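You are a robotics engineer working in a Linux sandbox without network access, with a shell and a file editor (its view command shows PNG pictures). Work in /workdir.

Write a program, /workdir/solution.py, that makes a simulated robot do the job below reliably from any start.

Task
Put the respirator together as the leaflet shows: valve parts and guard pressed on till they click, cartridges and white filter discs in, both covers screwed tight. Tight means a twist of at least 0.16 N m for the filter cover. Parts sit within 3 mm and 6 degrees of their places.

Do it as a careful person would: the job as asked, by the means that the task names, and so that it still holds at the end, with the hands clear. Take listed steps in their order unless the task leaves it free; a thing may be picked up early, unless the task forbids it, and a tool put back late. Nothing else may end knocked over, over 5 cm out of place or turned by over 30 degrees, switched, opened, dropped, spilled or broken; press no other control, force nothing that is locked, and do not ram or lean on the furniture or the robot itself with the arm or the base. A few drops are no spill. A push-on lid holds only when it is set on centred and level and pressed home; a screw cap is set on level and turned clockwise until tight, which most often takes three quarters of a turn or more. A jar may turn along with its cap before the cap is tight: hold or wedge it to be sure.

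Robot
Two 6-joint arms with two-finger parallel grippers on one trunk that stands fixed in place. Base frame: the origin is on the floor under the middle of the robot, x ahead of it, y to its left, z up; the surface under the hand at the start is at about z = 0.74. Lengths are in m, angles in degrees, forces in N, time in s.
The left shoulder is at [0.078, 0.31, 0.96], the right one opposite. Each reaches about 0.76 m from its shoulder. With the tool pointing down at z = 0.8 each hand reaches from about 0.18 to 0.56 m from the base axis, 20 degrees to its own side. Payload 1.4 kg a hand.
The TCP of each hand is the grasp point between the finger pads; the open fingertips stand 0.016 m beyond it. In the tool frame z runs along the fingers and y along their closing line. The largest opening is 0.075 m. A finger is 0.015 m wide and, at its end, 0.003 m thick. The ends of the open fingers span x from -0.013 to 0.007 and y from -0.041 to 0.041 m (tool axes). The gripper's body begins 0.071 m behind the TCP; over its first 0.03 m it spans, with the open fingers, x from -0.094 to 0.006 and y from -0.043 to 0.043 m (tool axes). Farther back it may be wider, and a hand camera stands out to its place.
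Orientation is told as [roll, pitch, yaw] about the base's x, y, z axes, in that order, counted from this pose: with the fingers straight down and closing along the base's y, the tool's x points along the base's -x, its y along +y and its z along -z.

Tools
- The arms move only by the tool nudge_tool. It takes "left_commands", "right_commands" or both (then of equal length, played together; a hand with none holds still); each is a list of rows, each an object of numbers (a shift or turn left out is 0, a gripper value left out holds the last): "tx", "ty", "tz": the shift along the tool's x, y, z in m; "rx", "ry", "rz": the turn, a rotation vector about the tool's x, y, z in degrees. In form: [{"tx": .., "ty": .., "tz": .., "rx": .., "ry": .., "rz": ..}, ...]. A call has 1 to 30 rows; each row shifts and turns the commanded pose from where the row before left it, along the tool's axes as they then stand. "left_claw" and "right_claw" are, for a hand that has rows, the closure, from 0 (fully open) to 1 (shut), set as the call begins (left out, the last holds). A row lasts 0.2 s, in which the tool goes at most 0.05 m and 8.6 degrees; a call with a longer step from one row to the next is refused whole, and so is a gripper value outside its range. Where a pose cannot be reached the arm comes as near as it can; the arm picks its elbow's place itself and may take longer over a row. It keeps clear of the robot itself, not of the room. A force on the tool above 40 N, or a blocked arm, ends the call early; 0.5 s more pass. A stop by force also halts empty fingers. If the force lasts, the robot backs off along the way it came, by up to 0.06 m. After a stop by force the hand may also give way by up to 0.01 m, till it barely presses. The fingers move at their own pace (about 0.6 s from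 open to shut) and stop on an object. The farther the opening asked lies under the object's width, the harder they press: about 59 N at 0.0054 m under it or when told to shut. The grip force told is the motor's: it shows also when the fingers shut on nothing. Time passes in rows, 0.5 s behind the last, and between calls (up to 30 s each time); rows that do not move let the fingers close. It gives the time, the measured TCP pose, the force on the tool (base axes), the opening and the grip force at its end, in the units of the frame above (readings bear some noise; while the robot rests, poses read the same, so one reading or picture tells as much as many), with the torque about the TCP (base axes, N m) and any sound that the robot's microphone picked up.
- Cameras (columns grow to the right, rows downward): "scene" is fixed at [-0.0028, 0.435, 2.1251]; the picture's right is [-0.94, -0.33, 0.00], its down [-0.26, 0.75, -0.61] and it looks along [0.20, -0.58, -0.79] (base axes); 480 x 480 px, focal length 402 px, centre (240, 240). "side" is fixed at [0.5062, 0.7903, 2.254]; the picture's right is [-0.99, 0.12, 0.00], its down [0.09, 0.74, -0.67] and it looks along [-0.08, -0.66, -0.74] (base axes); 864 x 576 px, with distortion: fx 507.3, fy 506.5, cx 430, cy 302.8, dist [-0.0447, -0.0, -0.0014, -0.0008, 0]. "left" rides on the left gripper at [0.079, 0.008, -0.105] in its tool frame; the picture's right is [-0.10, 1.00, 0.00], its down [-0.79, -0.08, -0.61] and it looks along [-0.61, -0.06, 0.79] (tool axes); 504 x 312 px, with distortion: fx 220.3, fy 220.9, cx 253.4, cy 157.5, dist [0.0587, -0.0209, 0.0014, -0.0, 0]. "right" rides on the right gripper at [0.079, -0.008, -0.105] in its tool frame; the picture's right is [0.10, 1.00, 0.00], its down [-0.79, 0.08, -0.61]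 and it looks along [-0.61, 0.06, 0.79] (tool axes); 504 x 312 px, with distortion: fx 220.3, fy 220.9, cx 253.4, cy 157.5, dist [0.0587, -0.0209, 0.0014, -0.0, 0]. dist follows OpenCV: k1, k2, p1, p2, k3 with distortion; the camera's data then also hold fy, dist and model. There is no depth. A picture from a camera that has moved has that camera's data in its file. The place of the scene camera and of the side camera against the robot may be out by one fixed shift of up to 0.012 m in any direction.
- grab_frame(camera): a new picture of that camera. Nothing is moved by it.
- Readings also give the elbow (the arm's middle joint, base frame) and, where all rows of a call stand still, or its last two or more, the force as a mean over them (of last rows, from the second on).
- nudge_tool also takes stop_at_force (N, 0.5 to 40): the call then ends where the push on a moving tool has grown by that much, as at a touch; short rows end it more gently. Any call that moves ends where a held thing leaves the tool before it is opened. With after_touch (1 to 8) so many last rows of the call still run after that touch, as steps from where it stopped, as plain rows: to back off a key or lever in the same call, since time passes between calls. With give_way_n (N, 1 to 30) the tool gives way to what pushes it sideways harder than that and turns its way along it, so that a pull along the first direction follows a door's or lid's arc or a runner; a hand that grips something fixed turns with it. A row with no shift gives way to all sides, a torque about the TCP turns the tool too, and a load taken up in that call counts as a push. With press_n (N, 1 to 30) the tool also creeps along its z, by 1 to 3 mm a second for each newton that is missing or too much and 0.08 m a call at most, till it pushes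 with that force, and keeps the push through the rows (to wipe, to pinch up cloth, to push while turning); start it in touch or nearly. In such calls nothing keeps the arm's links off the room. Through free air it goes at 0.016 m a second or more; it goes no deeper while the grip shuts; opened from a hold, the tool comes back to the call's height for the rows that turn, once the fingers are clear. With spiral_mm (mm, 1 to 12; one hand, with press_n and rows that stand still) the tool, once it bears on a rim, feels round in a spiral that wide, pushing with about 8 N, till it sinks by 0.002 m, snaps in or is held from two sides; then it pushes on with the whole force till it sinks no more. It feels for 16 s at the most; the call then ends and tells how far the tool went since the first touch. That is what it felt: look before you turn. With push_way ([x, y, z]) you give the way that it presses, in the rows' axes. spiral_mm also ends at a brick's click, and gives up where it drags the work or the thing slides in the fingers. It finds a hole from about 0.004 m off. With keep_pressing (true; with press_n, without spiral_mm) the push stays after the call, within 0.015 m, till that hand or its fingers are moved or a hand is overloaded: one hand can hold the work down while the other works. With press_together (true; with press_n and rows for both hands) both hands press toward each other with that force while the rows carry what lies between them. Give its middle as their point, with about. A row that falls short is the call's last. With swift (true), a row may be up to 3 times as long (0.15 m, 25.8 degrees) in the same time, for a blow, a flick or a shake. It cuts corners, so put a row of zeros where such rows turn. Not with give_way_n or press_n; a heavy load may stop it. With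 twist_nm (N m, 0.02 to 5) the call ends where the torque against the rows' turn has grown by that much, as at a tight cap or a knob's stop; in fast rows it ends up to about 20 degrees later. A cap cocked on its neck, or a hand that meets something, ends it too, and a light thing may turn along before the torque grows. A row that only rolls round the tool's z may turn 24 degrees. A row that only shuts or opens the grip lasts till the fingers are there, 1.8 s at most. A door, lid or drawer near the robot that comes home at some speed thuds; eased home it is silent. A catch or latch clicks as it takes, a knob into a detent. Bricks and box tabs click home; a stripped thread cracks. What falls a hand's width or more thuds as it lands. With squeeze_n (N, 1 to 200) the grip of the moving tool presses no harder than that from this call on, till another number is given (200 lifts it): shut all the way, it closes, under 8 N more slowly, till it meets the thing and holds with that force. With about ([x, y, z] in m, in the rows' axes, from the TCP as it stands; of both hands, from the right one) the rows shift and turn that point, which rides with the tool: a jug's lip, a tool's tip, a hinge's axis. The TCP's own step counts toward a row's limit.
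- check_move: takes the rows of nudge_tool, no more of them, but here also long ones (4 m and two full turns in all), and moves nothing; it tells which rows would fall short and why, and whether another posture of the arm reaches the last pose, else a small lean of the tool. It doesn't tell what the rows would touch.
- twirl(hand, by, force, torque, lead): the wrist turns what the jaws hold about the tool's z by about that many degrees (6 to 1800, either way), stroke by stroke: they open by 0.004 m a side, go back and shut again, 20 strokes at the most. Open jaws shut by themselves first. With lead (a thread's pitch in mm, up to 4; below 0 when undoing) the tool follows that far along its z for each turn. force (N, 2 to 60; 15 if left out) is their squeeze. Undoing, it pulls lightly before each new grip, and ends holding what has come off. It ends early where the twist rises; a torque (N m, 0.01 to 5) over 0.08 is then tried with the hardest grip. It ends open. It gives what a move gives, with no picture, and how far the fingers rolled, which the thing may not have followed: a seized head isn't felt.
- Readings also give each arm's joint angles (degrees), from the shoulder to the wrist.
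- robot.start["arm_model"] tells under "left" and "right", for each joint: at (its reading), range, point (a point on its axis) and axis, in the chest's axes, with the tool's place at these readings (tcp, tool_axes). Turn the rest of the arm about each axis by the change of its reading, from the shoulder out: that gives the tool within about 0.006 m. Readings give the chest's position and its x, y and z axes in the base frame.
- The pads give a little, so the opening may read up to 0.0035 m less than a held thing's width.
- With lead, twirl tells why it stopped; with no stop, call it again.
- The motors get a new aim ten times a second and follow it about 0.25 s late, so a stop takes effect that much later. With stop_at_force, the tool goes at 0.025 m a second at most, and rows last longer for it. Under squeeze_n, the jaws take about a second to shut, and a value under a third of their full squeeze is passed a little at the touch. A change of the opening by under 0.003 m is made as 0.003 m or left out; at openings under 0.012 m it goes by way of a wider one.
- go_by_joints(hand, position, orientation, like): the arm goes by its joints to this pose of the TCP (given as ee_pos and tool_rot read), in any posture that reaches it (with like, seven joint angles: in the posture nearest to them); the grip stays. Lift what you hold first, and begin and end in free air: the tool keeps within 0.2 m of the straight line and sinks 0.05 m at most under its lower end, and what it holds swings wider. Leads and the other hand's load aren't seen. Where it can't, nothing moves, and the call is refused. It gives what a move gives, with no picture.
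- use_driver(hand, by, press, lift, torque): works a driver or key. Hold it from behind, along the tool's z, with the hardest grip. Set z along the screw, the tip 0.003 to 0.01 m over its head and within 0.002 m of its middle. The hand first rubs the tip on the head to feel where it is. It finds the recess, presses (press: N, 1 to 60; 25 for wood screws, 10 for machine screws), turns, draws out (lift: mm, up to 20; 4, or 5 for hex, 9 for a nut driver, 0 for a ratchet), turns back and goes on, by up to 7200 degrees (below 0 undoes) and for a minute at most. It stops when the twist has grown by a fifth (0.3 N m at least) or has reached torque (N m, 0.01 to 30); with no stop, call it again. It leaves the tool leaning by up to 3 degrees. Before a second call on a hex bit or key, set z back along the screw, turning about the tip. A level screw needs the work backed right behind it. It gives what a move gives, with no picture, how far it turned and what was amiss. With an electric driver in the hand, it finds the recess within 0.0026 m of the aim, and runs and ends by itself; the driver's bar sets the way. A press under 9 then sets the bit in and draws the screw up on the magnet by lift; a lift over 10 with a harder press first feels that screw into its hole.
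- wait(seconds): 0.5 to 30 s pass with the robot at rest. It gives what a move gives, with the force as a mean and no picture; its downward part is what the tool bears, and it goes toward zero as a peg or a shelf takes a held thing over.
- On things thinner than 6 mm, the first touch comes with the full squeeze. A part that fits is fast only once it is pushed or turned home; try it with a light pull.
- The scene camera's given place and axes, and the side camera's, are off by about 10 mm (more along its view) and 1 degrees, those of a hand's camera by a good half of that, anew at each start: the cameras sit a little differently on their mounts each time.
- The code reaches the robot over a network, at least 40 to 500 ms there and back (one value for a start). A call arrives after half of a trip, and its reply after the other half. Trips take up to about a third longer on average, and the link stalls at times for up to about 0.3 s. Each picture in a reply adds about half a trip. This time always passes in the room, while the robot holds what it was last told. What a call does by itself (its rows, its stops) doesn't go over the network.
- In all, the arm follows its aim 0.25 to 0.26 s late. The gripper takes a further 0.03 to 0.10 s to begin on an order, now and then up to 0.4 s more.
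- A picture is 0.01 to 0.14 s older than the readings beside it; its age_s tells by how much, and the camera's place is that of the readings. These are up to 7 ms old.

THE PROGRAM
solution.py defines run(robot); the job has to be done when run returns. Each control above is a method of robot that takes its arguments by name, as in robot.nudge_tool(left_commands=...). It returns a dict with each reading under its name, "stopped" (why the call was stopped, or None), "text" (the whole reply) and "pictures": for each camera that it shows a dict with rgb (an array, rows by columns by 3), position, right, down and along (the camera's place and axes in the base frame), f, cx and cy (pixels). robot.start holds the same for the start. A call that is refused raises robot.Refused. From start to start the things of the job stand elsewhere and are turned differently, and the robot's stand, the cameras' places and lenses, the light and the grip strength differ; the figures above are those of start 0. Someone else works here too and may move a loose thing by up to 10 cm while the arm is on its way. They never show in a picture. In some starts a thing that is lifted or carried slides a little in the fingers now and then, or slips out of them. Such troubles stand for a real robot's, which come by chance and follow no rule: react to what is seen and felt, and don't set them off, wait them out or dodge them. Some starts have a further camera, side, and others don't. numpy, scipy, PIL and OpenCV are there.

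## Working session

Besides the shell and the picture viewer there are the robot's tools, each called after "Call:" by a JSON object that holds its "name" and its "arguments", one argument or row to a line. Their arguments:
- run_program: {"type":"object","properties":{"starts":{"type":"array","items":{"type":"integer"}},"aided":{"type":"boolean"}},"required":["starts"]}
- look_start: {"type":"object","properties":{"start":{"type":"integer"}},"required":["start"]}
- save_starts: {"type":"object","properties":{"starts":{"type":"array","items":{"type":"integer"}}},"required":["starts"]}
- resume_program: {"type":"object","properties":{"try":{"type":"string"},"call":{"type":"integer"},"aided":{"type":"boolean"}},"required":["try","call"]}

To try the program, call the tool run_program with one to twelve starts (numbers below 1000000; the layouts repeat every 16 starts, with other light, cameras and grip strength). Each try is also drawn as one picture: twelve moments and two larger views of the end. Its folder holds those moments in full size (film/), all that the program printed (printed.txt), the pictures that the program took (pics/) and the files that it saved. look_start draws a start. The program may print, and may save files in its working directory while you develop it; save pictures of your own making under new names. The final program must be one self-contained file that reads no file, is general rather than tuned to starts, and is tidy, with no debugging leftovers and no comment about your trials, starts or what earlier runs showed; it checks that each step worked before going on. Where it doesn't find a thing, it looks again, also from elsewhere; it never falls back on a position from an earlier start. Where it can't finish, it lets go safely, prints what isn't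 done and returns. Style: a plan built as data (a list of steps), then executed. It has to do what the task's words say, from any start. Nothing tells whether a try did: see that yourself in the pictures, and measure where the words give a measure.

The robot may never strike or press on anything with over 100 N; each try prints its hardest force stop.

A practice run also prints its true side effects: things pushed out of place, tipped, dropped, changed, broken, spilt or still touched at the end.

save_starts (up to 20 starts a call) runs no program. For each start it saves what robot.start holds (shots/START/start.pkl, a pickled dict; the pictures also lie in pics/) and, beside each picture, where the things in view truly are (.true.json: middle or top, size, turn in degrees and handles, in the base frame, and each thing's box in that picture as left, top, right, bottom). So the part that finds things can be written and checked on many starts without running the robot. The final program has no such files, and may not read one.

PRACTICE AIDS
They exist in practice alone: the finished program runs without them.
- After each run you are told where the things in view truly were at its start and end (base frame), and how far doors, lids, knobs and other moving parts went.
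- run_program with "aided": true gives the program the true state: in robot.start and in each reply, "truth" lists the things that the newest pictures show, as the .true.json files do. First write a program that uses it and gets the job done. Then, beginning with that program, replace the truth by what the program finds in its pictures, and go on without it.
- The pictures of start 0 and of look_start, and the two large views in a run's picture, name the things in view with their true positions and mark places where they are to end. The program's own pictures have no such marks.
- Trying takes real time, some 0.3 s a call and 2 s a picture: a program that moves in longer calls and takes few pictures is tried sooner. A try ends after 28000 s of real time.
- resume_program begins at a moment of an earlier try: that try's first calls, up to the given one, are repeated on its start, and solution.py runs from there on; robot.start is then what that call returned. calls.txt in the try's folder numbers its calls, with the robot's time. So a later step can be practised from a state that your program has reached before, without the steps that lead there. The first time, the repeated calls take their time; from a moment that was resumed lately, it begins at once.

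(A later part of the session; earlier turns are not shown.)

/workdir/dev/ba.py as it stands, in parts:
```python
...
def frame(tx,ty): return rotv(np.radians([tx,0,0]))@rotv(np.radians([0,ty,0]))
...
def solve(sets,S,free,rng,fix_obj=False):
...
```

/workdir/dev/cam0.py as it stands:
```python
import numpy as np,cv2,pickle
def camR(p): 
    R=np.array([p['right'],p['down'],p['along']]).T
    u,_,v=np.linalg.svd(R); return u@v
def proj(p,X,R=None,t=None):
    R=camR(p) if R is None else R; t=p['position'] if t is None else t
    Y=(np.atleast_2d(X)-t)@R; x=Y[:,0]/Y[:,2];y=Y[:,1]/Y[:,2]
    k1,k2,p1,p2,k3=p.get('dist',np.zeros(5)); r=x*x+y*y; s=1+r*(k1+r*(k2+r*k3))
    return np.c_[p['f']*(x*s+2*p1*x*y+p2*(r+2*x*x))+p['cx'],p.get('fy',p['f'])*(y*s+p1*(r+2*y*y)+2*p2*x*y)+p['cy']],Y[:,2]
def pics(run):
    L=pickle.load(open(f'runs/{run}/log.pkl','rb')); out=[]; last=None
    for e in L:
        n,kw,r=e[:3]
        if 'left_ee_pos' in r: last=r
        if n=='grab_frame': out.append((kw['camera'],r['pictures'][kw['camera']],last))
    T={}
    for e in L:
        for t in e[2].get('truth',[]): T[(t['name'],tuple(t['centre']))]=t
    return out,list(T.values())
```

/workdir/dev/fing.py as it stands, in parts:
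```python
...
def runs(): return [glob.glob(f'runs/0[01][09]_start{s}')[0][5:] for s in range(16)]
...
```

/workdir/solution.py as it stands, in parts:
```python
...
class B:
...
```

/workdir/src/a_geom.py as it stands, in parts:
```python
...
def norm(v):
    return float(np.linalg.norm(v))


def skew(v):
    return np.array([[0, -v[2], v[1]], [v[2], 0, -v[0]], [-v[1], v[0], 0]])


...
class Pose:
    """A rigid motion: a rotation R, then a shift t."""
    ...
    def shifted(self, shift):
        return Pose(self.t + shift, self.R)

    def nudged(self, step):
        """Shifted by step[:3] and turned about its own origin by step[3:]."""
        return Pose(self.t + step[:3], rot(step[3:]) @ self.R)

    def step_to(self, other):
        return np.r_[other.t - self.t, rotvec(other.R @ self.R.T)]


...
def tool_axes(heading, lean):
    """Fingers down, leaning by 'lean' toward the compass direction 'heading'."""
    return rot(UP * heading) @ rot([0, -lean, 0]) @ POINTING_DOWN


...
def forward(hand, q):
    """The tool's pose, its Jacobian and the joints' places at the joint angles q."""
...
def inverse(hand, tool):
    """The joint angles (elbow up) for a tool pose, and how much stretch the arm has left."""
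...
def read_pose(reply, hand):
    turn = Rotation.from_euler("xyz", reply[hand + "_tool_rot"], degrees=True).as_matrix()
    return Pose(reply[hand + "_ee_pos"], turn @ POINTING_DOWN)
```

View /workdir/dev/a.png

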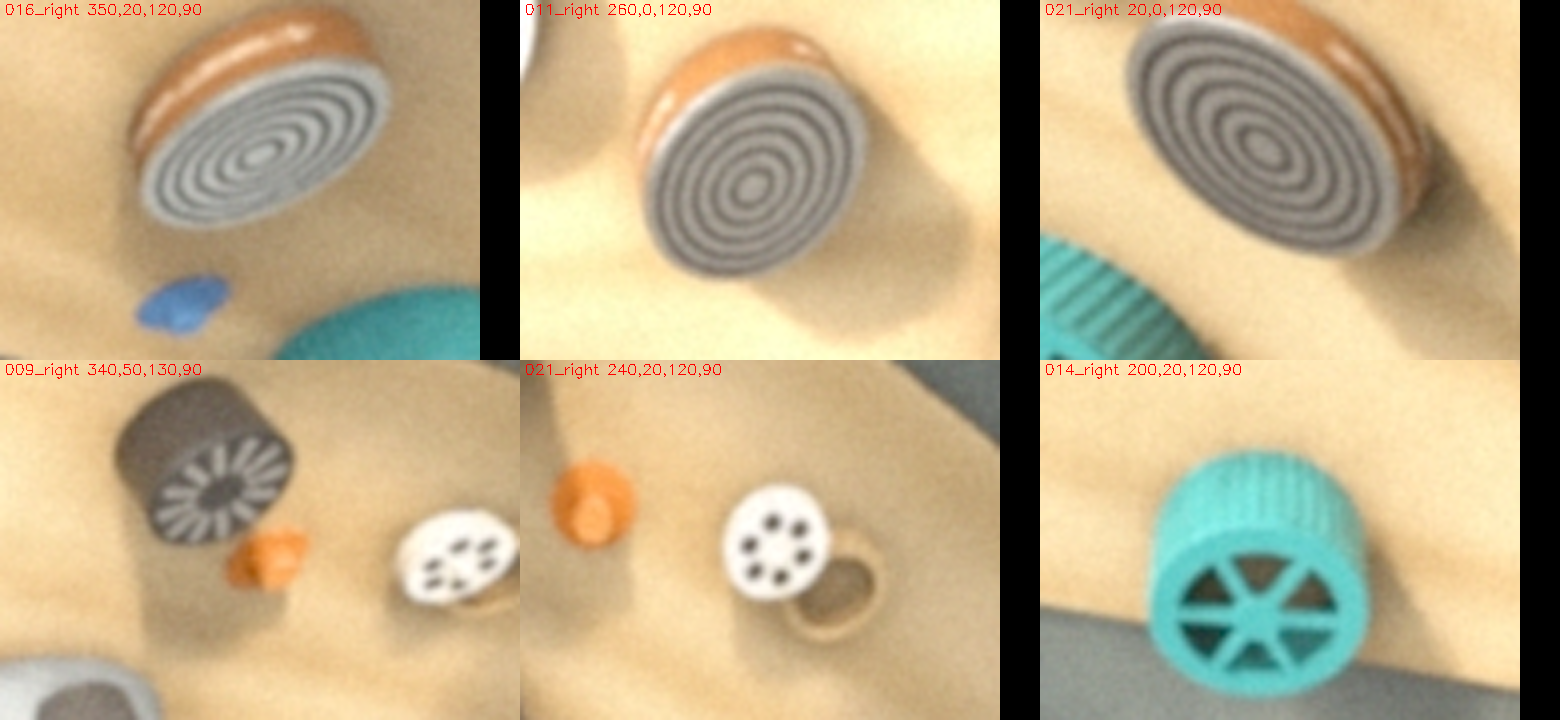

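```bash
cd /workdir && cat > src/b_shapes.py <<'E'

# ---------------------------------------------------------------- the things' shapes

# Each stuff with the mix of red, green and blue that falls off at its border.
# Where two stuffs meet, the one listed first tells what to look for.
DARK = (-0.33, -0.33, -0.33)
STUFFS = {"b": (-1, 0, 1),        # blue
          "o": (1, -1, 0),        # orange
          "t": (-1, 0.5, 0.5),    # teal
          "w": (-0.3, 0, 1),      # white
          "r": DARK,              # the cartridge's rings
          "n": DARK,              # inside the facepiece's tubes
          "k": DARK,              # black
          "m": (-0.8, 0, 0.8),    # metal
          "d": (-1, 0, 0.5),      # the facepiece's grey dome
          "x": (0, 0, 0)}         # anything else
ELSE = len(STUFFS) - 1
CONTRAST = np.array(list(STUFFS.values()), np.float32)


class Lathe:
    """A turned solid. Its profile lists (radius, height) in mm, with a stuff for each stretch;
    'rims' are the corners and 'walls' the stretches that show as outlines."""

    def __init__(self, profile, stuffs, rims=(), walls=(), at=(0, 0, 0), stretch=1.0):
        self.profile = np.array(profile, float) * MM
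        self.stuffs = np.array([list(STUFFS).index(s) for s in stuffs])
        self.rims, self.walls = rims, walls
        self.at = np.array(at, float) * MM
        self.scale = np.array([1, stretch, 1])
        self.r0, self.z0 = self.profile[:-1].T
        run, rise = np.diff(self.profile, axis=0).T
        self.rise = np.where(rise == 0, 1e-6, rise)
        self.slope = run / self.rise

    def hit(self, eye, rays):
        """How far along each ray it is met first, and the stuff there."""
        c, d = (eye - self.at) / self.scale, rays / self.scale
        radius, growth = self.r0 + self.slope * (c[2] - self.z0), self.slope * d[:, 2:]
        a = (d[:, :2] ** 2).sum(1, keepdims=True) - growth ** 2
        b = d[:, :2] @ c[:2, None] - radius * growth
        with np.errstate(all="ignore"):
            root = np.sqrt(b ** 2 - a * (c[:2] @ c[:2] - radius ** 2))
            t = np.stack([(-b - root) / a, (root - b) / a])
            share = (c[2] + t * d[:, 2:] - self.z0) / self.rise
            t = np.where((t > 0) & (share >= 0) & (share <= 1), t, np.inf).min(0)
        return t.min(1), self.stuffs[t.argmin(1)]

    def outline(self, eye, spacing):
        """Points on its rims and silhouettes as seen from the eye, with their tangents."""
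        points, tangents = [np.zeros((0, 3))], [np.zeros((0, 3))]
        for radius, z in self.profile[list(self.rims)]:
            a = np.linspace(0, 2 * np.pi, int(np.clip(2 * np.pi * radius / spacing, 10, 72)), False)
            points.append(np.c_[radius * np.cos(a), radius * np.sin(a), z + 0 * a])
            tangents.append(np.c_[-np.sin(a), np.cos(a), 0 * a])
        c = eye - self.at
        for i in self.walls:
            cosine = (self.r0[i] + self.slope[i] * (c[2] - self.z0[i])) / max(np.hypot(c[0], c[1]), 1e-6)
            count = int(np.clip(abs(self.rise[i]) / spacing, 1, 12))
            up = (np.arange(count) + 0.5) / count * self.rise[i]
            for side in (1, -1) if abs(cosine) < 1 else ():
                a = np.arctan2(c[1], c[0]) + side * np.arccos(cosine)
                along = np.array([self.slope[i] * np.cos(a), self.slope[i] * np.sin(a), 1])
                points.append([self.r0[i] * np.cos(a), self.r0[i] * np.sin(a), self.z0[i]] + np.outer(up, along))
                tangents.append(np.tile(along, (count, 1)))
        return np.vstack(points) + self.at, np.vstack(tangents)


def valve_disc(radius, stuff):
    return [Lathe([(0, 12), (6.3, 12), (6.3, 0.8), (radius, 0.8), (radius, 0), (0, 0)], stuff * 5, [1, 3], [1])]


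def drum(radius, low, high, stuffs):
    return [Lathe([(0, high), (radius, high), (radius, low), (0, low)], stuffs, [1, 2], [1])]


def mound(radius, height, at, stretch):
    a = np.array([90, 60, 35, 15, 0]) * DEG
    profile = np.c_[radius * np.cos(a), height * np.sin(a)].tolist() + [(radius, -at[2])]
    return Lathe(profile, "ddddd", at=at, stretch=stretch)


CUP_AT = [np.array([48.0, 10.1, 76.4]), np.array([-48.0, 10.1, 76.4])]
PORT_AT = np.array([0, -51.6, 55.5])
RING_RADII = (4.6, 9.6, 14.6, 19.6, 24.6)
SHAPES = {
    "facepiece": [Lathe([(0, -26), (29.7, -26), (29.7, 0), (31.1, 0), (31.1, -26.2), (22, -34), (22, -60)],
                        "nnkkkk", [2, 3, 4], [3], at) for at in CUP_AT]
    + [Lathe([(0, -7), (12.4, -7), (12.4, 0), (16.2, 0), (16.2, -6.2), (19.5, -6.2), (19.5, -45)],
             "nnkkkk", [2, 3, 5], [3, 5], PORT_AT),
       mound(56.4, 35.3, (0, -15.5, 12.3), 0.93), mound(38.4, 56.8, (0, 15.8, 0.4), 1.42)],
    "seat": drum(15.1, 5.4, 13.9, "www"),
    "orange": valve_disc(13.3, "o"),
    "guard": drum(19.6, 0, 32.6, "kkk"),
    "blue": valve_disc(15.7, "b"),
    "cartridge": [Lathe([(0, 26)] + [(r + d, 26) for r in RING_RADII for d in (-1, 1)] + [(28.6, 26), (28.6, 0), (0, 0)],
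                        "mr" * 5 + "mxx", range(3, 12))],
    "white": drum(28.1, 0, 2.8, "www"),
    "cover": [Lathe([(0, 31.9), (25.2, 31.9), (34.6, 31.9), (34.6, 0), (31.5, 0)], "xttt", [1, 2, 3], [2])],
}
RADIUS = {"facepiece": 0.085, "seat": 0.015, "orange": 0.0135, "guard": 0.02, "blue": 0.016,
          "cartridge": 0.029, "white": 0.0285, "cover": 0.035}
HEIGHT = {"facepiece": 0.078, "seat": 0.022, "orange": 0.012, "guard": 0.034, "blue": 0.012,
          "cartridge": 0.026, "white": 0.006, "cover": 0.033}

# The right hand's two fingers in mm, with y counted outward from the finger's inner face:
# the edges that its camera sees, and the other corners.
FINGER_EDGES = np.array([
    [[-30.14, 0.25, -13.63], [-7.53, -0.04, 13.23], [3.88, 0.17, 14.04], [5.58, 2.04, 13.04],
     [4.61, 7.58, -13.64], [4.44, 19.8, -42.6]],
    [[-26.88, 0.38, -10.78], [-6.53, -0.04, 13.73], [5.0, 0.05, 14.33], [5.84, 1.87, 13.45],
     [6.6, 6.54, -14.96], [7.72, 17.55, -43.87]]])
FINGER_BACK = np.array([[-59, 0, -47], [-59, 10, -47], [6, 0, -66], [6, 24, -66], [6, 22, -48], [-59, 0, -66]])


def finger_points(hand, which, opening, corners):
    """Corners of a finger in the tool's frame."""
    points = np.array(corners) * MM + [0, opening / 2, 0]
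    return points * [1, (1 - 2 * which) * SIDE[hand], 1]


def box(low, high):
    return np.array([[x, y, z] for x in (low[0], high[0]) for y in (low[1], high[1]) for z in (low[2], high[2])]) * MM


def hand_hulls(hand, opening):
    """Convex lumps that make up a hand, in the tool's frame."""
    lumps = []
    for which, edges in enumerate(FINGER_EDGES):
        lumps.append(finger_points(hand, which, opening, np.vstack([edges[:5], [[6, 0, -14]]])))
        lumps.append(finger_points(hand, which, opening, np.vstack([edges[[0, 4, 5]], [[6, 0, -14]], FINGER_BACK])))
    return lumps + [box((-94, -50, -130), (7, 50, -60))]
E
cat > src/c_filter.py <<'E'

# ---------------------------------------------------------------- what is known, and how well

JOINT_PLAY = np.array([0.15, 0, 0, 0, 0.08, 0.06]) * DEG
JOINT_DOUBT = np.array([1.5, 3, 3, 3, 1.5, 4]) * DEG


def doubt(shift_mm, turn_deg):
    """Six standard deviations; each argument is one number or three."""
    return np.r_[np.ones(3) * shift_mm * MM, np.ones(3) * turn_deg * DEG]


DRIFT = doubt(1.2, 0.2)


def camera_mount(hand):
    s = -SIDE[hand]
    axes = np.array([[0.098 * s, 0.995, 0], [-0.787, 0.077 * s, -0.612], [-0.609, 0.060 * s, 0.791]])
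    return Pose([0.079, -0.008 * s, -0.105], Rotation.from_matrix(axes.T).as_matrix())


def carried(jacobian, offset):
    """The Jacobian of a frame that rides at this offset on another."""
    return np.vstack([jacobian[:3] - skew(offset) @ jacobian[3:], jacobian[3:]])


def turned(R, jacobian):
    return np.vstack([R @ jacobian[:3], R @ jacobian[3:]])


class Frame:
    """Something whose pose against its parent (None: the base) is estimated."""

    def __init__(self, belief, pose, sigmas, parent=None):
        self.belief, self.local, self.parent = belief, pose, parent
        self.slot = belief.enrol(self, sigmas)

    def correct(self, step):
        self.local = self.local.nudged(step)

    @property
    def pose(self):
        return self.parent.pose @ self.local if self.parent else self.local

    def locate(self):
        """Its pose in the base frame, and how that changes with the filter's state."""
        base, jacobian = self.parent.locate() if self.parent else (Pose(), self.belief.blank())
        pose = base @ self.local
        jacobian = carried(jacobian, pose.t - base.t)
        jacobian[:, self.slot] += turned(base.R, np.eye(6))
        return pose, jacobian

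    def against(self, frame):
        """The same in another frame's axes."""
        pose, jacobian = self.locate()
        if frame is None:
            return pose, jacobian
        base, other = frame.locate()
        return base.inv() @ pose, turned(base.R.T, jacobian - carried(other, pose.t - base.t))

    def spread(self, frame=None):
        jacobian = self.against(frame)[1]
        return jacobian @ self.belief.cov @ jacobian.T

    def hand_to(self, parent):
        """From now on it rides on another parent."""
        self.local, jacobian = self.against(parent)
        self.parent = parent
        change = np.eye(len(self.belief.cov))
        change[self.slot] = jacobian
        self.belief.cov = change @ self.belief.cov @ change.T

    def loosen(self, sigmas):
        """It may have moved by about this much along its parent's axes."""
        self.belief.cov[self.slot, self.slot] += np.diag(sigmas ** 2)

    def restart(self, pose, sigmas, parent=None):
        self.local, self.parent = pose, parent
        self.belief.cov[self.slot, :] = self.belief.cov[:, self.slot] = 0
        self.loosen(sigmas)


class Tool(Frame):
    """Where a hand truly is: its joints' readings, their offsets, their play and a slow drift."""

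    def __init__(self, belief, hand, q):
        self.belief, self.hand, self.parent = belief, hand, None
        self.slot = belief.enrol(self, np.r_[JOINT_DOUBT, DRIFT])
        self.q, self.play, self.error = q, np.zeros(6), np.zeros(12)
        self.opening = 0.075
        self.camera = Frame(belief, camera_mount(hand), doubt(5, 0.6), self)

    def correct(self, step):
        self.error = self.error + step

    @property
    def pose(self):
        return forward(self.hand, self.q + self.error[:6] - self.play)[0].nudged(self.error[6:])

    def locate(self):
        pose, by_joint, _ = forward(self.hand, self.q + self.error[:6] - self.play)
        jacobian = self.belief.blank()
        jacobian[:, self.slot] = np.hstack([by_joint, np.eye(6)])
        return pose.nudged(self.error[6:]), jacobian

    def loosen(self, sigmas):
        self.belief.cov[self.slot, self.slot] += np.diag(np.r_[np.zeros(6), sigmas ** 2])

    def moved_to(self, q):
        kept = np.exp(-norm(q - self.q) / 0.8)
        self.play = np.clip(self.play + q - self.q, -JOINT_PLAY, JOINT_PLAY)
        self.q = q
        drift = slice(self.slot.start + 6, self.slot.stop)
        self.error[6:] *= kept
        self.belief.cov[drift, :] *= kept
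        self.belief.cov[:, drift] *= kept
        self.loosen(DRIFT * np.sqrt(1 - kept ** 2))

    def joints_for(self, pose):
        """What the joints read when the hand is truly at this pose, and the stretch left."""
        q, stretch = inverse(self.hand, pose.nudged(-self.error[6:]))
        return q - self.error[:6] + self.play, stretch


class Part(Frame):
    """A part of the respirator; its frame lies in the middle of its foot."""

    def __init__(self, belief, kind, pose, sigmas):
        super().__init__(belief, pose, sigmas)
        self.kind = kind
        belief.parts.append(self)

    @property
    def middle(self):
        return self.pose(UP * HEIGHT[self.kind] / 2)


class Belief:
    """An extended Kalman filter over all frames."""

    def __init__(self):
        self.cov = np.zeros((0, 0))
        self.frames, self.parts = [], []

    def blank(self):
        return np.zeros((6, len(self.cov)))

    def enrol(self, frame, sigmas):
        slot = slice(len(self.cov), len(self.cov) + len(sigmas))
        self.cov = np.pad(self.cov, (0, len(sigmas)))
        self.cov[slot, slot] = np.diag(sigmas ** 2)
        self.frames.append(frame)
        return slot

    def observe(self, thing, frame, pose, rows, values=0.0):
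        """Takes in that rows @ (the step from 'pose' to the thing's pose in the frame) = values, give or take 1."""
        total = np.zeros(len(self.cov))
        for _ in range(2):
            now, jacobian = thing.against(frame)
            H = rows @ jacobian
            gain = np.linalg.solve(H @ self.cov @ H.T + np.eye(len(H)), H @ self.cov).T
            step = gain @ (values - rows @ pose.step_to(now) + H @ total) - total
            for each in self.frames:
                each.correct(step[each.slot])
            total += step
        rest = np.eye(len(self.cov)) - gain @ H
        self.cov = rest @ self.cov @ rest.T + gain @ gain.T
E
cat > src/d_sight.py <<'E'

# ---------------------------------------------------------------- measuring in pictures

def sample(image, pixels, how=cv2.INTER_LINEAR):
    return cv2.remap(image, pixels.astype(np.float32), None, how, borderMode=cv2.BORDER_REPLICATE)


class View:
    """One picture of a hand camera."""

    def __init__(self, tool, picture, tools):
        self.tool, self.camera, self.belief = tool, tool.camera, tool.belief
        self.rgb = picture["rgb"].astype(np.float32)
        self.size = np.array(self.rgb.shape[1::-1])
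        self.focal = np.array([picture["f"], picture.get("fy", picture["f"])])
        self.centre = np.array([picture["cx"], picture["cy"]]) - 0.5
        self.dist = np.array(picture.get("dist", np.zeros(5)), float)
        self.tools = tools
        self.blind = np.zeros(self.rgb.shape[:2], np.uint8)

    def project(self, points):
        """Pixels of points given in the camera's frame."""
        x, y = np.moveaxis(points[..., :2] / np.maximum(points[..., 2:], 0.004), -1, 0)
        k1, k2, p1, p2, k3 = self.dist
        r = np.minimum(x * x + y * y, 2.2)
        scale = 1 + r * (k1 + r * (k2 + r * k3)) + np.clip(2 * (p1 * y + p2 * x), -0.02, 0.02)
        return np.stack([x * scale + p2 * r, y * scale + p1 * r], -1) * self.focal + self.centre

    def rays(self, pixels):
        """Directions in the camera's frame."""
        rays = np.c_[(pixels - self.centre) / self.focal, np.ones(len(pixels))]
        for _ in range(4):
            rays[:, :2] += (pixels - self.project(rays)) / self.focal
        return rays

    def flow(self, pose, points):
        """Pixels of a thing's points, and how they move with a step of its pose in the camera's frame."""
        pixels = self.project(pose(points))
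        moves = [self.project(pose.nudged(step * 1e-5)(points)) - pixels for step in np.eye(6)]
        return pixels, np.stack(moves, -1) * 1e5

    def mask_hands(self):
        """Blinds the picture where a hand or the other arm is in the way."""
        self.blind[:] = 0
        to_camera = self.camera.pose.inv()
        for tool in self.tools:
            lumps = [tool.pose(lump) for lump in hand_hulls(tool.hand, tool.opening)]
            if tool is not self.tool:
                joints = forward(tool.hand, tool.q + tool.error[:6])[2]
                cube = box((-35,) * 3, (35,) * 3)
                lumps.append(tool.pose(box((-10, -30, -150), (100, 30, -85))))
                lumps += [np.vstack([joints[i] + cube, joints[j] + cube]) for i, j in ((1, 2), (2, 3), (3, 5))]
            for lump in map(to_camera, lumps):
                shares = np.linspace(0, 0.5, 4)[:, None, None, None]
                points = (lump[:, None] * shares + lump * (1 - shares)).reshape(-1, 3)
                points = points[points[:, 2] > 0.008]
                if len(points) > 2:
                    cv2.fillConvexPoly(self.blind, cv2.convexHull(self.project(points).round().astype(np.int32)), 1)
        self.blind[[0, -1]] = self.blind[:, [0, -1]] = 1
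        self.blind = cv2.dilate(self.blind, np.ones((7, 7), np.uint8))

    def open_at(self, pixels):
        return sample(self.blind, pixels.reshape(len(pixels), -1, 2), cv2.INTER_NEAREST).reshape(pixels.shape[:-1]) == 0

    def cast(self, rays, own=None, own_pose=None):
        """For rays in the camera's frame: how far they go, what stuff they meet and whether it is the own part's."""
        far, stuff, mine = np.full(len(rays), np.inf), np.full(len(rays), ELSE), np.zeros(len(rays), bool)
        units = rays / np.linalg.norm(rays, axis=1, keepdims=True)
        to_camera = self.camera.pose.inv()
        for part in self.belief.parts:
            pose = own_pose if part is own else to_camera @ part.pose
            middle = pose(UP * HEIGHT[part.kind] / 2)
            near = np.flatnonzero(middle @ middle - (units @ middle) ** 2 < RADIUS[part.kind] ** 2 * 1.2
                                  + HEIGHT[part.kind] ** 2 / 4)
            for lathe in SHAPES[part.kind] if len(near) else ():
                t, met = lathe.hit(pose.inv().t, rays[near] @ pose.R)
                first = t < far[near]
                far[near[first]], stuff[near[first]], mine[near[first]] = t[first], met[first], part is own
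        return far, stuff, mine

    def normals(self, pose, points, tangents):
        along = self.project(pose(points + 1e-5 * tangents)) - self.project(pose(points))
        return along[:, ::-1] * [1, -1] / np.maximum(np.linalg.norm(along, axis=1, keepdims=True), 1e-12)

    def outline(self, part, pose):
        """The borders of a part that should show at this pose in the camera's frame: their points,
        their normals in the picture, pointing away from the telling stuff, and that stuff."""
        spacing = 3 * norm(pose.t) / self.focal[0]
        points, tangents = map(np.vstack, zip(*[lathe.outline(pose.inv().t, spacing) for lathe in SHAPES[part.kind]]))
        pixels, normals = self.project(pose(points)), self.normals(pose, points, tangents)
        inside = (pose(points)[:, 2] > 0.02) & (np.abs(pixels - self.centre) < self.size / 2 + 20).all(1)
        points, pixels, normals = points[inside], pixels[inside], normals[inside]
        if not len(points):
            return points, normals, np.zeros(0, int)
        rays = np.vstack([pose(points), self.rays(pixels - 0.3 * normals), self.rays(pixels + 0.3 * normals)])
        far, stuff, mine = (each.reshape(3, -1) for each in self.cast(rays, part, pose))
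        behind = stuff[1] < stuff[2]
        shown = (far[0] > 0.992) & (stuff[1] != stuff[2]) & (mine[1] | mine[2])
        return points[shown], np.where(behind[:, None], normals, -normals)[shown], stuff[1:].min(0)[shown]

    def snap(self, pose, spread, points, normals, stuffs):
        """The step, among those that the spread allows, which lays an outline best onto the picture."""
        some = slice(None, None, 1 + len(points) // 90)
        points, normals, stuffs = points[some], normals[some], stuffs[some]
        pixels, flow = self.flow(pose, points)
        root = np.linalg.cholesky(spread + 1e-12 * np.eye(6))
        _, sizes, modes = np.linalg.svd((flow @ root).reshape(-1, 6) / np.sqrt(len(points)), full_matrices=False)
        steps = root @ modes[:3].T / sizes[:3]
        best, reach = np.zeros(3), np.minimum(3.5 * sizes[:3], 45)
        while reach.max() > 1.6:
            pitch = 1.0
            while np.prod(2 * (reach // pitch) + 1) > 2500:
                pitch *= 1.2
            grid = np.meshgrid(*[np.arange(-(r // pitch), r // pitch + 1) * pitch for r in reach])
            tries = best + np.stack(grid, -1).reshape(-1, 3)
            places = pixels + np.einsum("nij,hj->hni", flow @ steps, tries)
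            soft = cv2.GaussianBlur(self.rgb, (0, 0), 0.6 * pitch)
            aside = normals * max(1.2, 0.8 * pitch)
            fall = ((sample(soft, places - aside) - sample(soft, places + aside)) * CONTRAST[stuffs]).sum(-1)
            score = (np.tanh(fall / 20) * self.open_at(places)).mean(1) - 0.004 * ((tries / sizes[:3]) ** 2).sum(1)
            best, reach = tries[score.argmax()], np.minimum(reach, 1.5 * pitch)
        return steps @ best

    def borders(self, pixels, normals, stuffs, reach):
        """How far along each normal the nearest fitting border lies, and how strong it is."""
        offsets = np.arange(-reach - 1.5, reach + 1.6, 0.25)
        places = pixels[:, None] + offsets[:, None] * normals[:, None]
        profile = (sample(self.rgb, places, cv2.INTER_CUBIC) * CONTRAST[stuffs][:, None]).sum(-1)
        fall = -4 * gaussian_filter1d(profile, 2.5, axis=1, order=1, mode="nearest")[:, 5:-5]
        before, at, after = fall[:, :-2], fall[:, 1:-1], fall[:, 2:]
        offsets = offsets[6:-6]
        score = np.where((at > before) & (at >= after), at, 0) * np.exp(-0.5 * (offsets / reach) ** 2)
        pick = np.arange(len(score)), score.argmax(1)
        bend = np.minimum(before[pick] - 2 * at[pick] + after[pick], -1e-6)
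        found = offsets[pick[1]] + np.clip(0.125 * (before[pick] - after[pick]) / bend, -0.2, 0.2)
        return found, np.where(score[pick] > 2, at[pick], 0)

    def fit(self, thing, outline, least=0.45):
        """Lays an outline onto the picture and tells the filter if enough of it is found.
        Returns the share found, or None where too little of it is in sight."""
        prior, spread = thing.against(self.camera)[0], thing.spread(self.camera)
        points, normals, stuffs = outline(prior)
        if len(points) < 10 or self.open_at(self.project(prior(points))).sum() < 10:
            return None
        step = self.snap(prior, spread, points, normals, stuffs)
        points, normals, stuffs = outline(prior.nudged(step))
        if len(points) < 10:
            return None
        certainty = np.linalg.inv(spread + 1e-12 * np.eye(6))
        for reach in (3, 2.5, 1.75, 1.5):
            pose = prior.nudged(step)
            pixels, flow = self.flow(pose, points)
            offsets, strength = self.borders(pixels, normals, stuffs, reach)
            shown = self.open_at(pixels)
            # Besides the pose, each stuff may look a little too wide, and the whole a little shifted.
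            slack = np.c_[(stuffs[:, None] == np.unique(stuffs)) * 0.35, normals * 0.2]
            rows = np.c_[np.einsum("ni,nij->nj", normals, flow), slack]
            weights = shown * np.clip(strength / 12, 0, 1) ** 2 / 0.45 ** 2 / (1 + (offsets / (0.35 * reach)) ** 2)
            A, b = rows.T * weights @ rows, rows.T * weights @ offsets
            through = A[:6, 6:] @ np.linalg.inv(A[6:, 6:] + np.eye(slack.shape[1]))
            A, b = A[:6, :6] - through @ A[6:, :6], b[:6] - through @ b[6:]
            step = step + np.linalg.solve(A + certainty, b - certainty @ step)
        if shown.sum() < max(10, 0.25 * len(shown)):
            return None
        share = np.mean(((strength > 2.5) & (np.abs(offsets) < 1.1))[shown])
        if step @ certainty @ step > 45:
            return 0.0
        if share >= least:
            sizes, ways = np.linalg.eigh(A)
            sizes = np.sqrt(np.maximum(sizes, 1e-3))
            self.belief.observe(thing, self.camera, pose, (ways * sizes).T, ways.T @ b / sizes)
        return share

    def measure(self, part):
        return self.fit(part, lambda pose: self.outline(part, pose))

    def measure_fingers(self):
        """The empty, open fingers tell how the camera sits on its hand."""
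        tool = self.tool
        stations = np.r_[np.linspace(0.05, 0.95, 14), 1.2, 1.5, 1.8, 2.5, np.linspace(3.08, 3.9, 8), np.linspace(4.1, 4.9, 12)]
        points, tangents = [], []
        for which, edges in enumerate(FINGER_EDGES):
            corners = finger_points(tool.hand, which, tool.opening, edges)
            along = np.diff(corners, axis=0)[stations.astype(int)]
            points.append(corners[stations.astype(int)] + along * (stations % 1)[:, None])
            tangents.append(along * (1 - 2 * which) * SIDE[tool.hand])
        points, tangents = np.vstack(points), np.vstack(tangents)
        black = np.full(len(points), list(STUFFS).index("k"))
        self.blind[:] = 0
        share = self.fit(tool, lambda pose: (points, self.normals(pose, points, tangents), black), 0.6)
        self.mask_hands()
        return share
E
cat > dev/build.py <<'E'
import glob,sys
def source(upto='z',extra=()):
    return '\n'.join(open(f).read() for f in sorted(glob.glob('/workdir/src/?_*.py')) if f.split('/')[-1][0]<=upto)+''.join('\n'+open(f).read() for f in extra)
def load(upto='z'):
    import types; m=types.ModuleType('S'); sys.modules['S']=m; open('/tmp/S.py','w').write(source(upto)); exec(compile(source(upto),'/tmp/S.py','exec'),m.__dict__); return m
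if __name__=='__main__':
    open('/workdir/solution.py','w').write(source(sys.argv[1] if len(sys.argv)>1 else 'z',sys.argv[2:]))
E
cat > dev/t_ekf.py <<'E'
import sys,time; sys.path.insert(0,'dev')
import build; build.load('d'); from S import *
from cam0 import pics; from fing import runs
import pickle
np.set_printoptions(precision=1,suppress=True,linewidth=200)
KIND={'respirator facepiece':'facepiece','valve seat':'seat','orange valve disc':'orange','valve guard':'guard','blue valve disc':'blue','filter cartridge':'cartridge','white filter disc':'white','filter cover':'cover'}
def draw(v,sc=2):
    im=cv2.resize(np.clip(v.rgb*(1-0.3*v.blind[...,None]),0,255).astype(np.uint8),None,fx=sc,fy=sc,interpolation=cv2.INTER_CUBIC)
    for p in v.belief.parts:
        pose=p.against(v.camera)[0]; X,n,s=v.outline(p,pose)
        if len(X):
            for u in v.project(pose(X)): cv2.circle(im,tuple(np.round((u+.5)*sc-.5).astype(int)),0,(255,0,0),-1)
    return im[::-1,::-1,::-1]
def go(s,show=False):
    P,T=pics(runs()[s]); B=Belief(); r=P[0][2]
    tools={h:Tool(B,h,inverse(h,read_pose(r,h))[0]) for h in HANDS}
    for t in T:
        if t['name'] in KIND:
            k=KIND[t['name']]; c=np.array(t['centre'])-[0,0,HEIGHT[k]/2]
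            p=Part(B,k,Pose(c,rot(UP*t['yaw']*DEG)),doubt(3,(12,12,1)) if t['tilt'] else doubt((1,1,0.5),(0.3,0.3,1))); p.t=t; p.c=c; p.sh=[]
    ims=[]; V=[]
    for h,p,r in P:
        for hh in HANDS: tools[hh].moved_to(inverse(hh,read_pose(r,hh))[0]); tools[hh].opening=r[hh+'_gripper_width']
        if tools[h].opening<0.07: continue
        v=View(tools[h],p,list(tools.values())); f=v.measure_fingers()
        out=[]
        for p in sorted(B.parts,key=lambda p:-RADIUS[p.kind]):
            sh=v.measure(p); out.append('%s %s'%(p.kind[:3],'--' if sh is None else '%2d'%min(99,100*sh))); p.sh.append(sh)
        v.pose=v.camera.pose; V.append(v)
        if show: print(h[0],'%.2f'%f,' '.join(out)); ims.append(draw(v))
    if show:
        for p in B.parts: print(p.kind,(p.pose.t-p.c)*1000,np.degrees(np.arccos(p.pose.R[2,2])).round(1),p.t['tilt'])
        for i in range(0,len(ims),4): cv2.imwrite(f'dev/e{i//4}.png',np.vstack([np.hstack((ims+ims)[j:j+2]) for j in (i,i+2)]))
    F=pickle.load(open('dev/fing.pkl','rb'))[1]
    for h in HANDS:
        x=[x for ss,hh,x in F if ss==s and hh==h][0]; m=camera_mount(h).nudged(x)
        print(s,h,'tcp in cam',(tools[h].camera.local.inv().t-m.inv().t)*1000,'dq',np.degrees(tools[h].error[:6]))
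    return B,V
if __name__=='__main__':
    t0=time.time(); go(int(sys.argv[1]),True); print(time.time()-t0)
E
python3 dev/t_ekf.py 0
```

```text
r 0.99 fac -- cov -- cov 97 car 49 car 42 whi -- whi 99 gua 99 blu 99 blu 99 sea 99 ora 99
r 0.88 fac 82 cov -- cov 93 car -- car 49 whi -- whi 99 gua 99 blu -- blu 99 sea 99 ora 99
r 0.78 fac 88 cov 70 cov 89 car 57 car 69 whi -- whi 99 gua 97 blu 99 blu 99 sea 94 ora 99
r 0.89 fac 81 cov -- cov 93 car -- car 95 whi -- whi 99 gua -- blu -- blu -- sea -- ora --
r 0.67 fac 82 cov -- cov 97 car -- car 98 whi -- whi -- gua -- blu -- blu -- sea -- ora --
r 0.95 fac  0 cov 87 cov 81 car 84 car -- whi -- whi -- gua -- blu 99 blu -- sea -- ora --
r 0.91 fac 77 cov 82 cov 89 car 82 car 88 whi -- whi -- gua -- blu 99 blu -- sea -- ora --
r 0.78 fac 84 cov -- cov 81 car 52 car 91 whi 99 whi -- gua 99 blu -- blu -- sea 99 ora 99
r 0.93 fac 83 cov 89 cov -- car 63 car 63 whi 99 whi 88 gua 90 blu -- blu 99 sea 99 ora 99
r 0.84 fac -- cov -- cov 94 car 37 car 53 whi -- whi 81 gua 99 blu -- blu 99 sea 90 ora 99
r 0.92 fac -- cov -- cov -- car 66 car 80 whi -- whi 99 gua 99 blu 91 blu 99 sea 99 ora --
l 1.00 fac 82 cov 96 cov -- car -- car -- whi 99 whi -- gua -- blu 99 blu -- sea 41 ora 91
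l 1.00 fac -- cov 97 cov -- car 95 car -- whi 99 whi -- gua -- blu -- blu -- sea -- ora --
l 0.97 fac 85 cov 98 cov 96 car 87 car -- whi 97 whi -- gua -- blu 99 blu -- sea 57 ora --
l 1.00 fac -- cov 96 cov -- car 95 car -- whi -- whi -- gua -- blu 99 blu -- sea -- ora --
l 0.93 fac -- cov 95 cov -- car 98 car -- whi -- whi -- gua -- blu 99 blu -- sea -- ora --
l 0.95 fac 85 cov -- cov 91 car -- car 91 whi -- whi -- gua -- blu -- blu -- sea -- ora --
l 0.92 fac 84 cov 89 cov 90 car 98 car -- whi -- whi -- gua -- blu 99 blu -- sea -- ora --
l 0.88 fac 86 cov 87 cov -- car 99 car 71 whi 99 whi 77 gua 99 blu 99 blu 92 sea 96 ora 99
l 0.91 fac -- cov -- cov 94 car 95 car 88 whi 99 whi -- gua 99 blu -- blu -- sea 91 ora 99
l 0.93 fac -- cov 99 cov -- car 83 car -- whi 99 whi 92 gua -- blu -- blu 99 sea 90 ora --
l 0.84 fac 79 cov -- cov -- car -- car -- whi 99 whi -- gua -- blu -- blu -- sea 95 ora 99
facepiece [0.  0.6 0.2] 0.7 0
cartridge [ 0.3 -0.5 -0.8] 0.2 0
white [ 0.6 -1.3  1.7] 0.7 0
cartridge [ 0.9  0.5 -0.8] 0.5 0
white [0.4 0.5 1.7] 0.4 0
seat [1.2 1.  1.2] 8.0 5
orange [0.6 0.  0.2] 0.1 0
guard [1.  0.7 0.5] 0.2 0
blue [-0.4 -0.3 -0.8] 0.3 0
cover [-0.8 -0.8 -0.5] 0.5 0
blue [ 0.7  0.6 -0. ] 0.1 0
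cover [ 0.5  1.  -1.2] 0.4 0
0 left tcp in cam [ 0.   0.3 -0.2] dq [-0.8 -0.2  0.7 -0.7 -1.7  3.3]
0 right tcp in cam [ 0.2 -0.   0.1] dq [-1.  -1.   1.5 -2.2 -3.1 -0.4]
3.049448013305664
```

View /workdir/dev/e1.png

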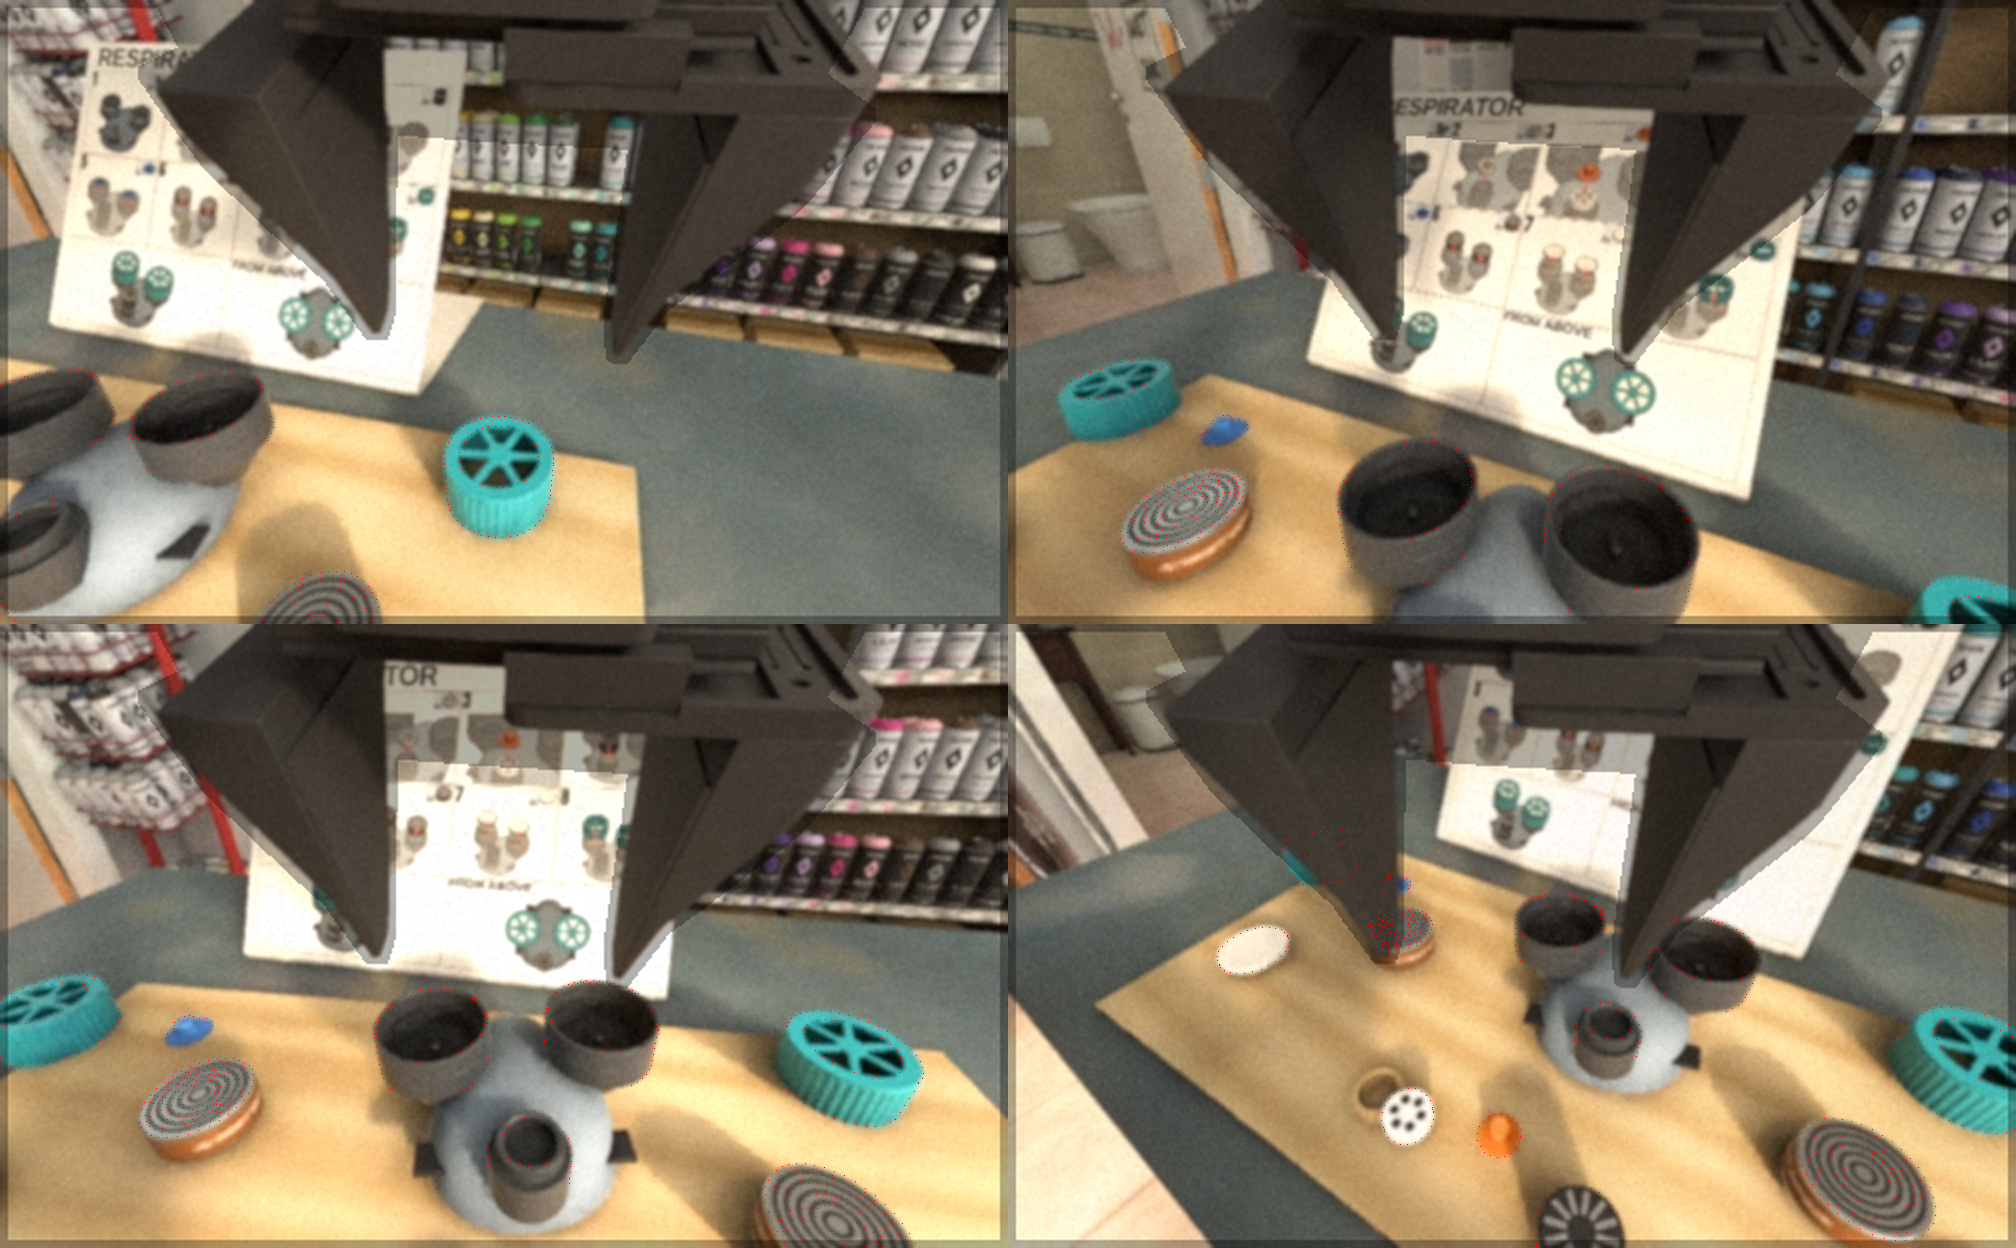

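```bash
cd /workdir && sed -i 's/box((-94, -50, -130), (7, 50, -60))/box((-94, -62, -130), (7, 62, -60))/' src/b_shapes.py && cat > dev/x1.py <<'E'
import pickle
BAND=np.array([0.5,0.6,0.6,0.6,0.6,0.6])*DEG
class X:
    def __init__(s,robot):
        s.robot=robot; s.r=robot.start; s.cmd={h:read_pose(s.r,h) for h in HANDS}; s.log=[]
    def send(s,h,poses,tag='',still=1,**kw):
        rows=[]; c=s.cmd[h]
        for p in poses:
            m=c.step_to(p); n=int(np.ceil(max(norm(m[:3])/0.04,norm(m[3:])/(7*DEG),1)))
            for i in range(n):
                rows.append(dict(zip(("tx","ty","tz","rx","ry","rz"),np.r_[c.R.T@m[:3]/n,c.R.T@m[3:]/n/DEG].tolist()))); c=c.nudged(m/n)
        rows+=[{}]*still; s.cmd[h]=c
        for i in range(0,len(rows),30): s.r=s.robot.nudge_tool(**{h+'_commands':rows[i:i+30]},**kw)
        s.log.append((tag,h,inverse(h,c)[0],s.q(h),s.r[h+'_ft_force'],s.r['time'],s.r[h+'_joint angles']))
    def q(s,h): return inverse(h,read_pose(s.r,h))[0]
def run(robot):
    x=X(robot); h='right'; rng=np.random.default_rng(1)
    x.send('left',[Pose([0.24,0.42,0.98],tool_axes(0,0))])
    for base in (Pose([0.45,-0.08,0.90],tool_axes(25*DEG,20*DEG)),Pose([0.35,-0.3,0.85],tool_axes(0,10*DEG))):
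        x.send(h,[base],'go'); q0=inverse(h,base)[0]
        # slow sweeps of all joints together
        for a in np.r_[np.arange(1,9),np.arange(7,-9,-1),np.arange(-7,1)]*0.25:
            x.send(h,[forward(h,q0+a*DEG)[0]],'sweep')
        for mode in (1,2):
          for i in range(6):
            g=inverse(h,base.shifted(rng.normal(size=3)*0.004))[0]
            amps=[1.6,-1.4,1.2,-1.05,0.9,-0.8,0.7,-0.6,0.5,-0.4,0.3,0]
            x.send(h,[forward(h,g+a*DEG)[0] for a in amps for _ in range(mode)],'dither%d'%mode)
    pickle.dump(x.log,open('x.pkl','wb'))
E
python3 dev/build.py a dev/x1.py
```

```text
(no output)
```

Call:
{"name": "run_program", "arguments": {
  "starts": [1,4]
}}

```text
start 1: the program ran to its end; ended at 231 s after 91 calls; force stops 0; side effects: none; picture: runs/011_start1/film.png
truly, at the start (base frame, m): respirator facepiece middle [0.472, -0.148, 0.787], turned -88.0 degrees; filter cartridge middle [0.262, -0.056, 0.759], turned 175.0 degrees; white filter disc middle [0.364, 0.114, 0.758], turned -88.0 degrees; filter cartridge middle [0.265, -0.252, 0.759], turned 141.0 degrees; white filter disc middle [0.383, -0.416, 0.758], turned -88.0 degrees; valve seat middle [0.337, -0.051, 0.76], turned -16.0 degrees; orange valve disc middle [0.323, -0.153, 0.754], turned -88.0 degrees; valve guard middle [0.346, -0.217, 0.765], turned 89.0 degrees; blue valve disc middle [0.574, -0.023, 0.752], turned 136.0 degrees; filter cover middle [0.5, 0.193, 0.763], turned 21.0 degrees; blue valve disc middle [0.277, -0.356, 0.753], turned -142.0 degrees; filter cover middle [0.592, -0.428, 0.763], turned -96.0 degrees; respirator board middle [0.423, -0.15, 0.748], turned -88.0 degrees; respirator leaflet middle [0.707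, -0.15, 0.873], turned -90.0 degrees
truly, at the end (base frame, m): respirator facepiece middle [0.472, -0.148, 0.787], turned -88.0 degrees; filter cartridge middle [0.262, -0.056, 0.759], turned 175.0 degrees; white filter disc middle [0.364, 0.114, 0.758], turned -88.0 degrees; filter cartridge middle [0.265, -0.252, 0.759], turned 141.0 degrees; white filter disc middle [0.383, -0.416, 0.758], turned -88.0 degrees; valve seat middle [0.337, -0.051, 0.76], turned -16.0 degrees; orange valve disc middle [0.323, -0.153, 0.754], turned -88.0 degrees; valve guard middle [0.346, -0.217, 0.765], turned 89.0 degrees; blue valve disc middle [0.574, -0.023, 0.752], turned 136.0 degrees; filter cover middle [0.5, 0.193, 0.763], turned 21.0 degrees; blue valve disc middle [0.277, -0.356, 0.753], turned -142.0 degrees; filter cover middle [0.592, -0.428, 0.763], turned -96.0 degrees; respirator board middle [0.423, -0.15, 0.748], turned -88.0 degrees; respirator leaflet middle [0.707, -0.15, 0.873], turned -90.0 degrees

start 4: the program ran to its end; ended at 195 s after 91 calls; force stops 0; side effects: none; picture: runs/011_start4/film.png
truly, at the start (base frame, m): respirator facepiece middle [0.522, 0.011, 0.787], turned -90.0 degrees; filter cartridge middle [0.532, 0.142, 0.761], turned 20.0 degrees; white filter disc middle [0.424, 0.276, 0.758], turned -90.0 degrees; filter cartridge middle [0.303, -0.173, 0.758], turned -52.0 degrees; white filter disc middle [0.423, -0.254, 0.758], turned -90.0 degrees; valve seat middle [0.379, 0.086, 0.761], turned -90.0 degrees; orange valve disc middle [0.374, 0.034, 0.754], turned -114.0 degrees; valve guard middle [0.402, -0.052, 0.765], turned -147.0 degrees; blue valve disc middle [0.43, 0.129, 0.754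], turned 93.0 degrees; filter cover middle [0.551, 0.318, 0.765], turned 161.0 degrees; blue valve disc middle [0.33, -0.265, 0.754], turned -170.0 degrees; filter cover middle [0.532, -0.132, 0.765], turned 65.0 degrees; respirator board middle [0.474, 0.011, 0.748], turned -90.0 degrees
truly, at the end (base frame, m): respirator facepiece middle [0.522, 0.011, 0.787], turned -90.0 degrees; filter cartridge middle [0.532, 0.142, 0.761], turned 20.0 degrees; white filter disc middle [0.424, 0.276, 0.758], turned -90.0 degrees; filter cartridge middle [0.303, -0.173, 0.758], turned -52.0 degrees; white filter disc middle [0.423, -0.254, 0.758], turned -90.0 degrees; valve seat middle [0.379, 0.086, 0.761], turned -90.0 degrees; orange valve disc middle [0.374, 0.034, 0.754], turned -114.0 degrees; valve guard middle [0.402, -0.052, 0.765], turned -147.0 degrees; blue valve disc middle [0.43, 0.129, 0.754], turned 93.0 degrees; filter cover middle [0.551, 0.318, 0.765], turned 161.0 degrees; blue valve disc middle [0.33, -0.265, 0.754], turned -170.0 degrees; filter cover middle [0.532, -0.132, 0.765], turned 65.0 degrees; respirator board middle [0.474, 0.011, 0.748], turned -90.0 degrees
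```

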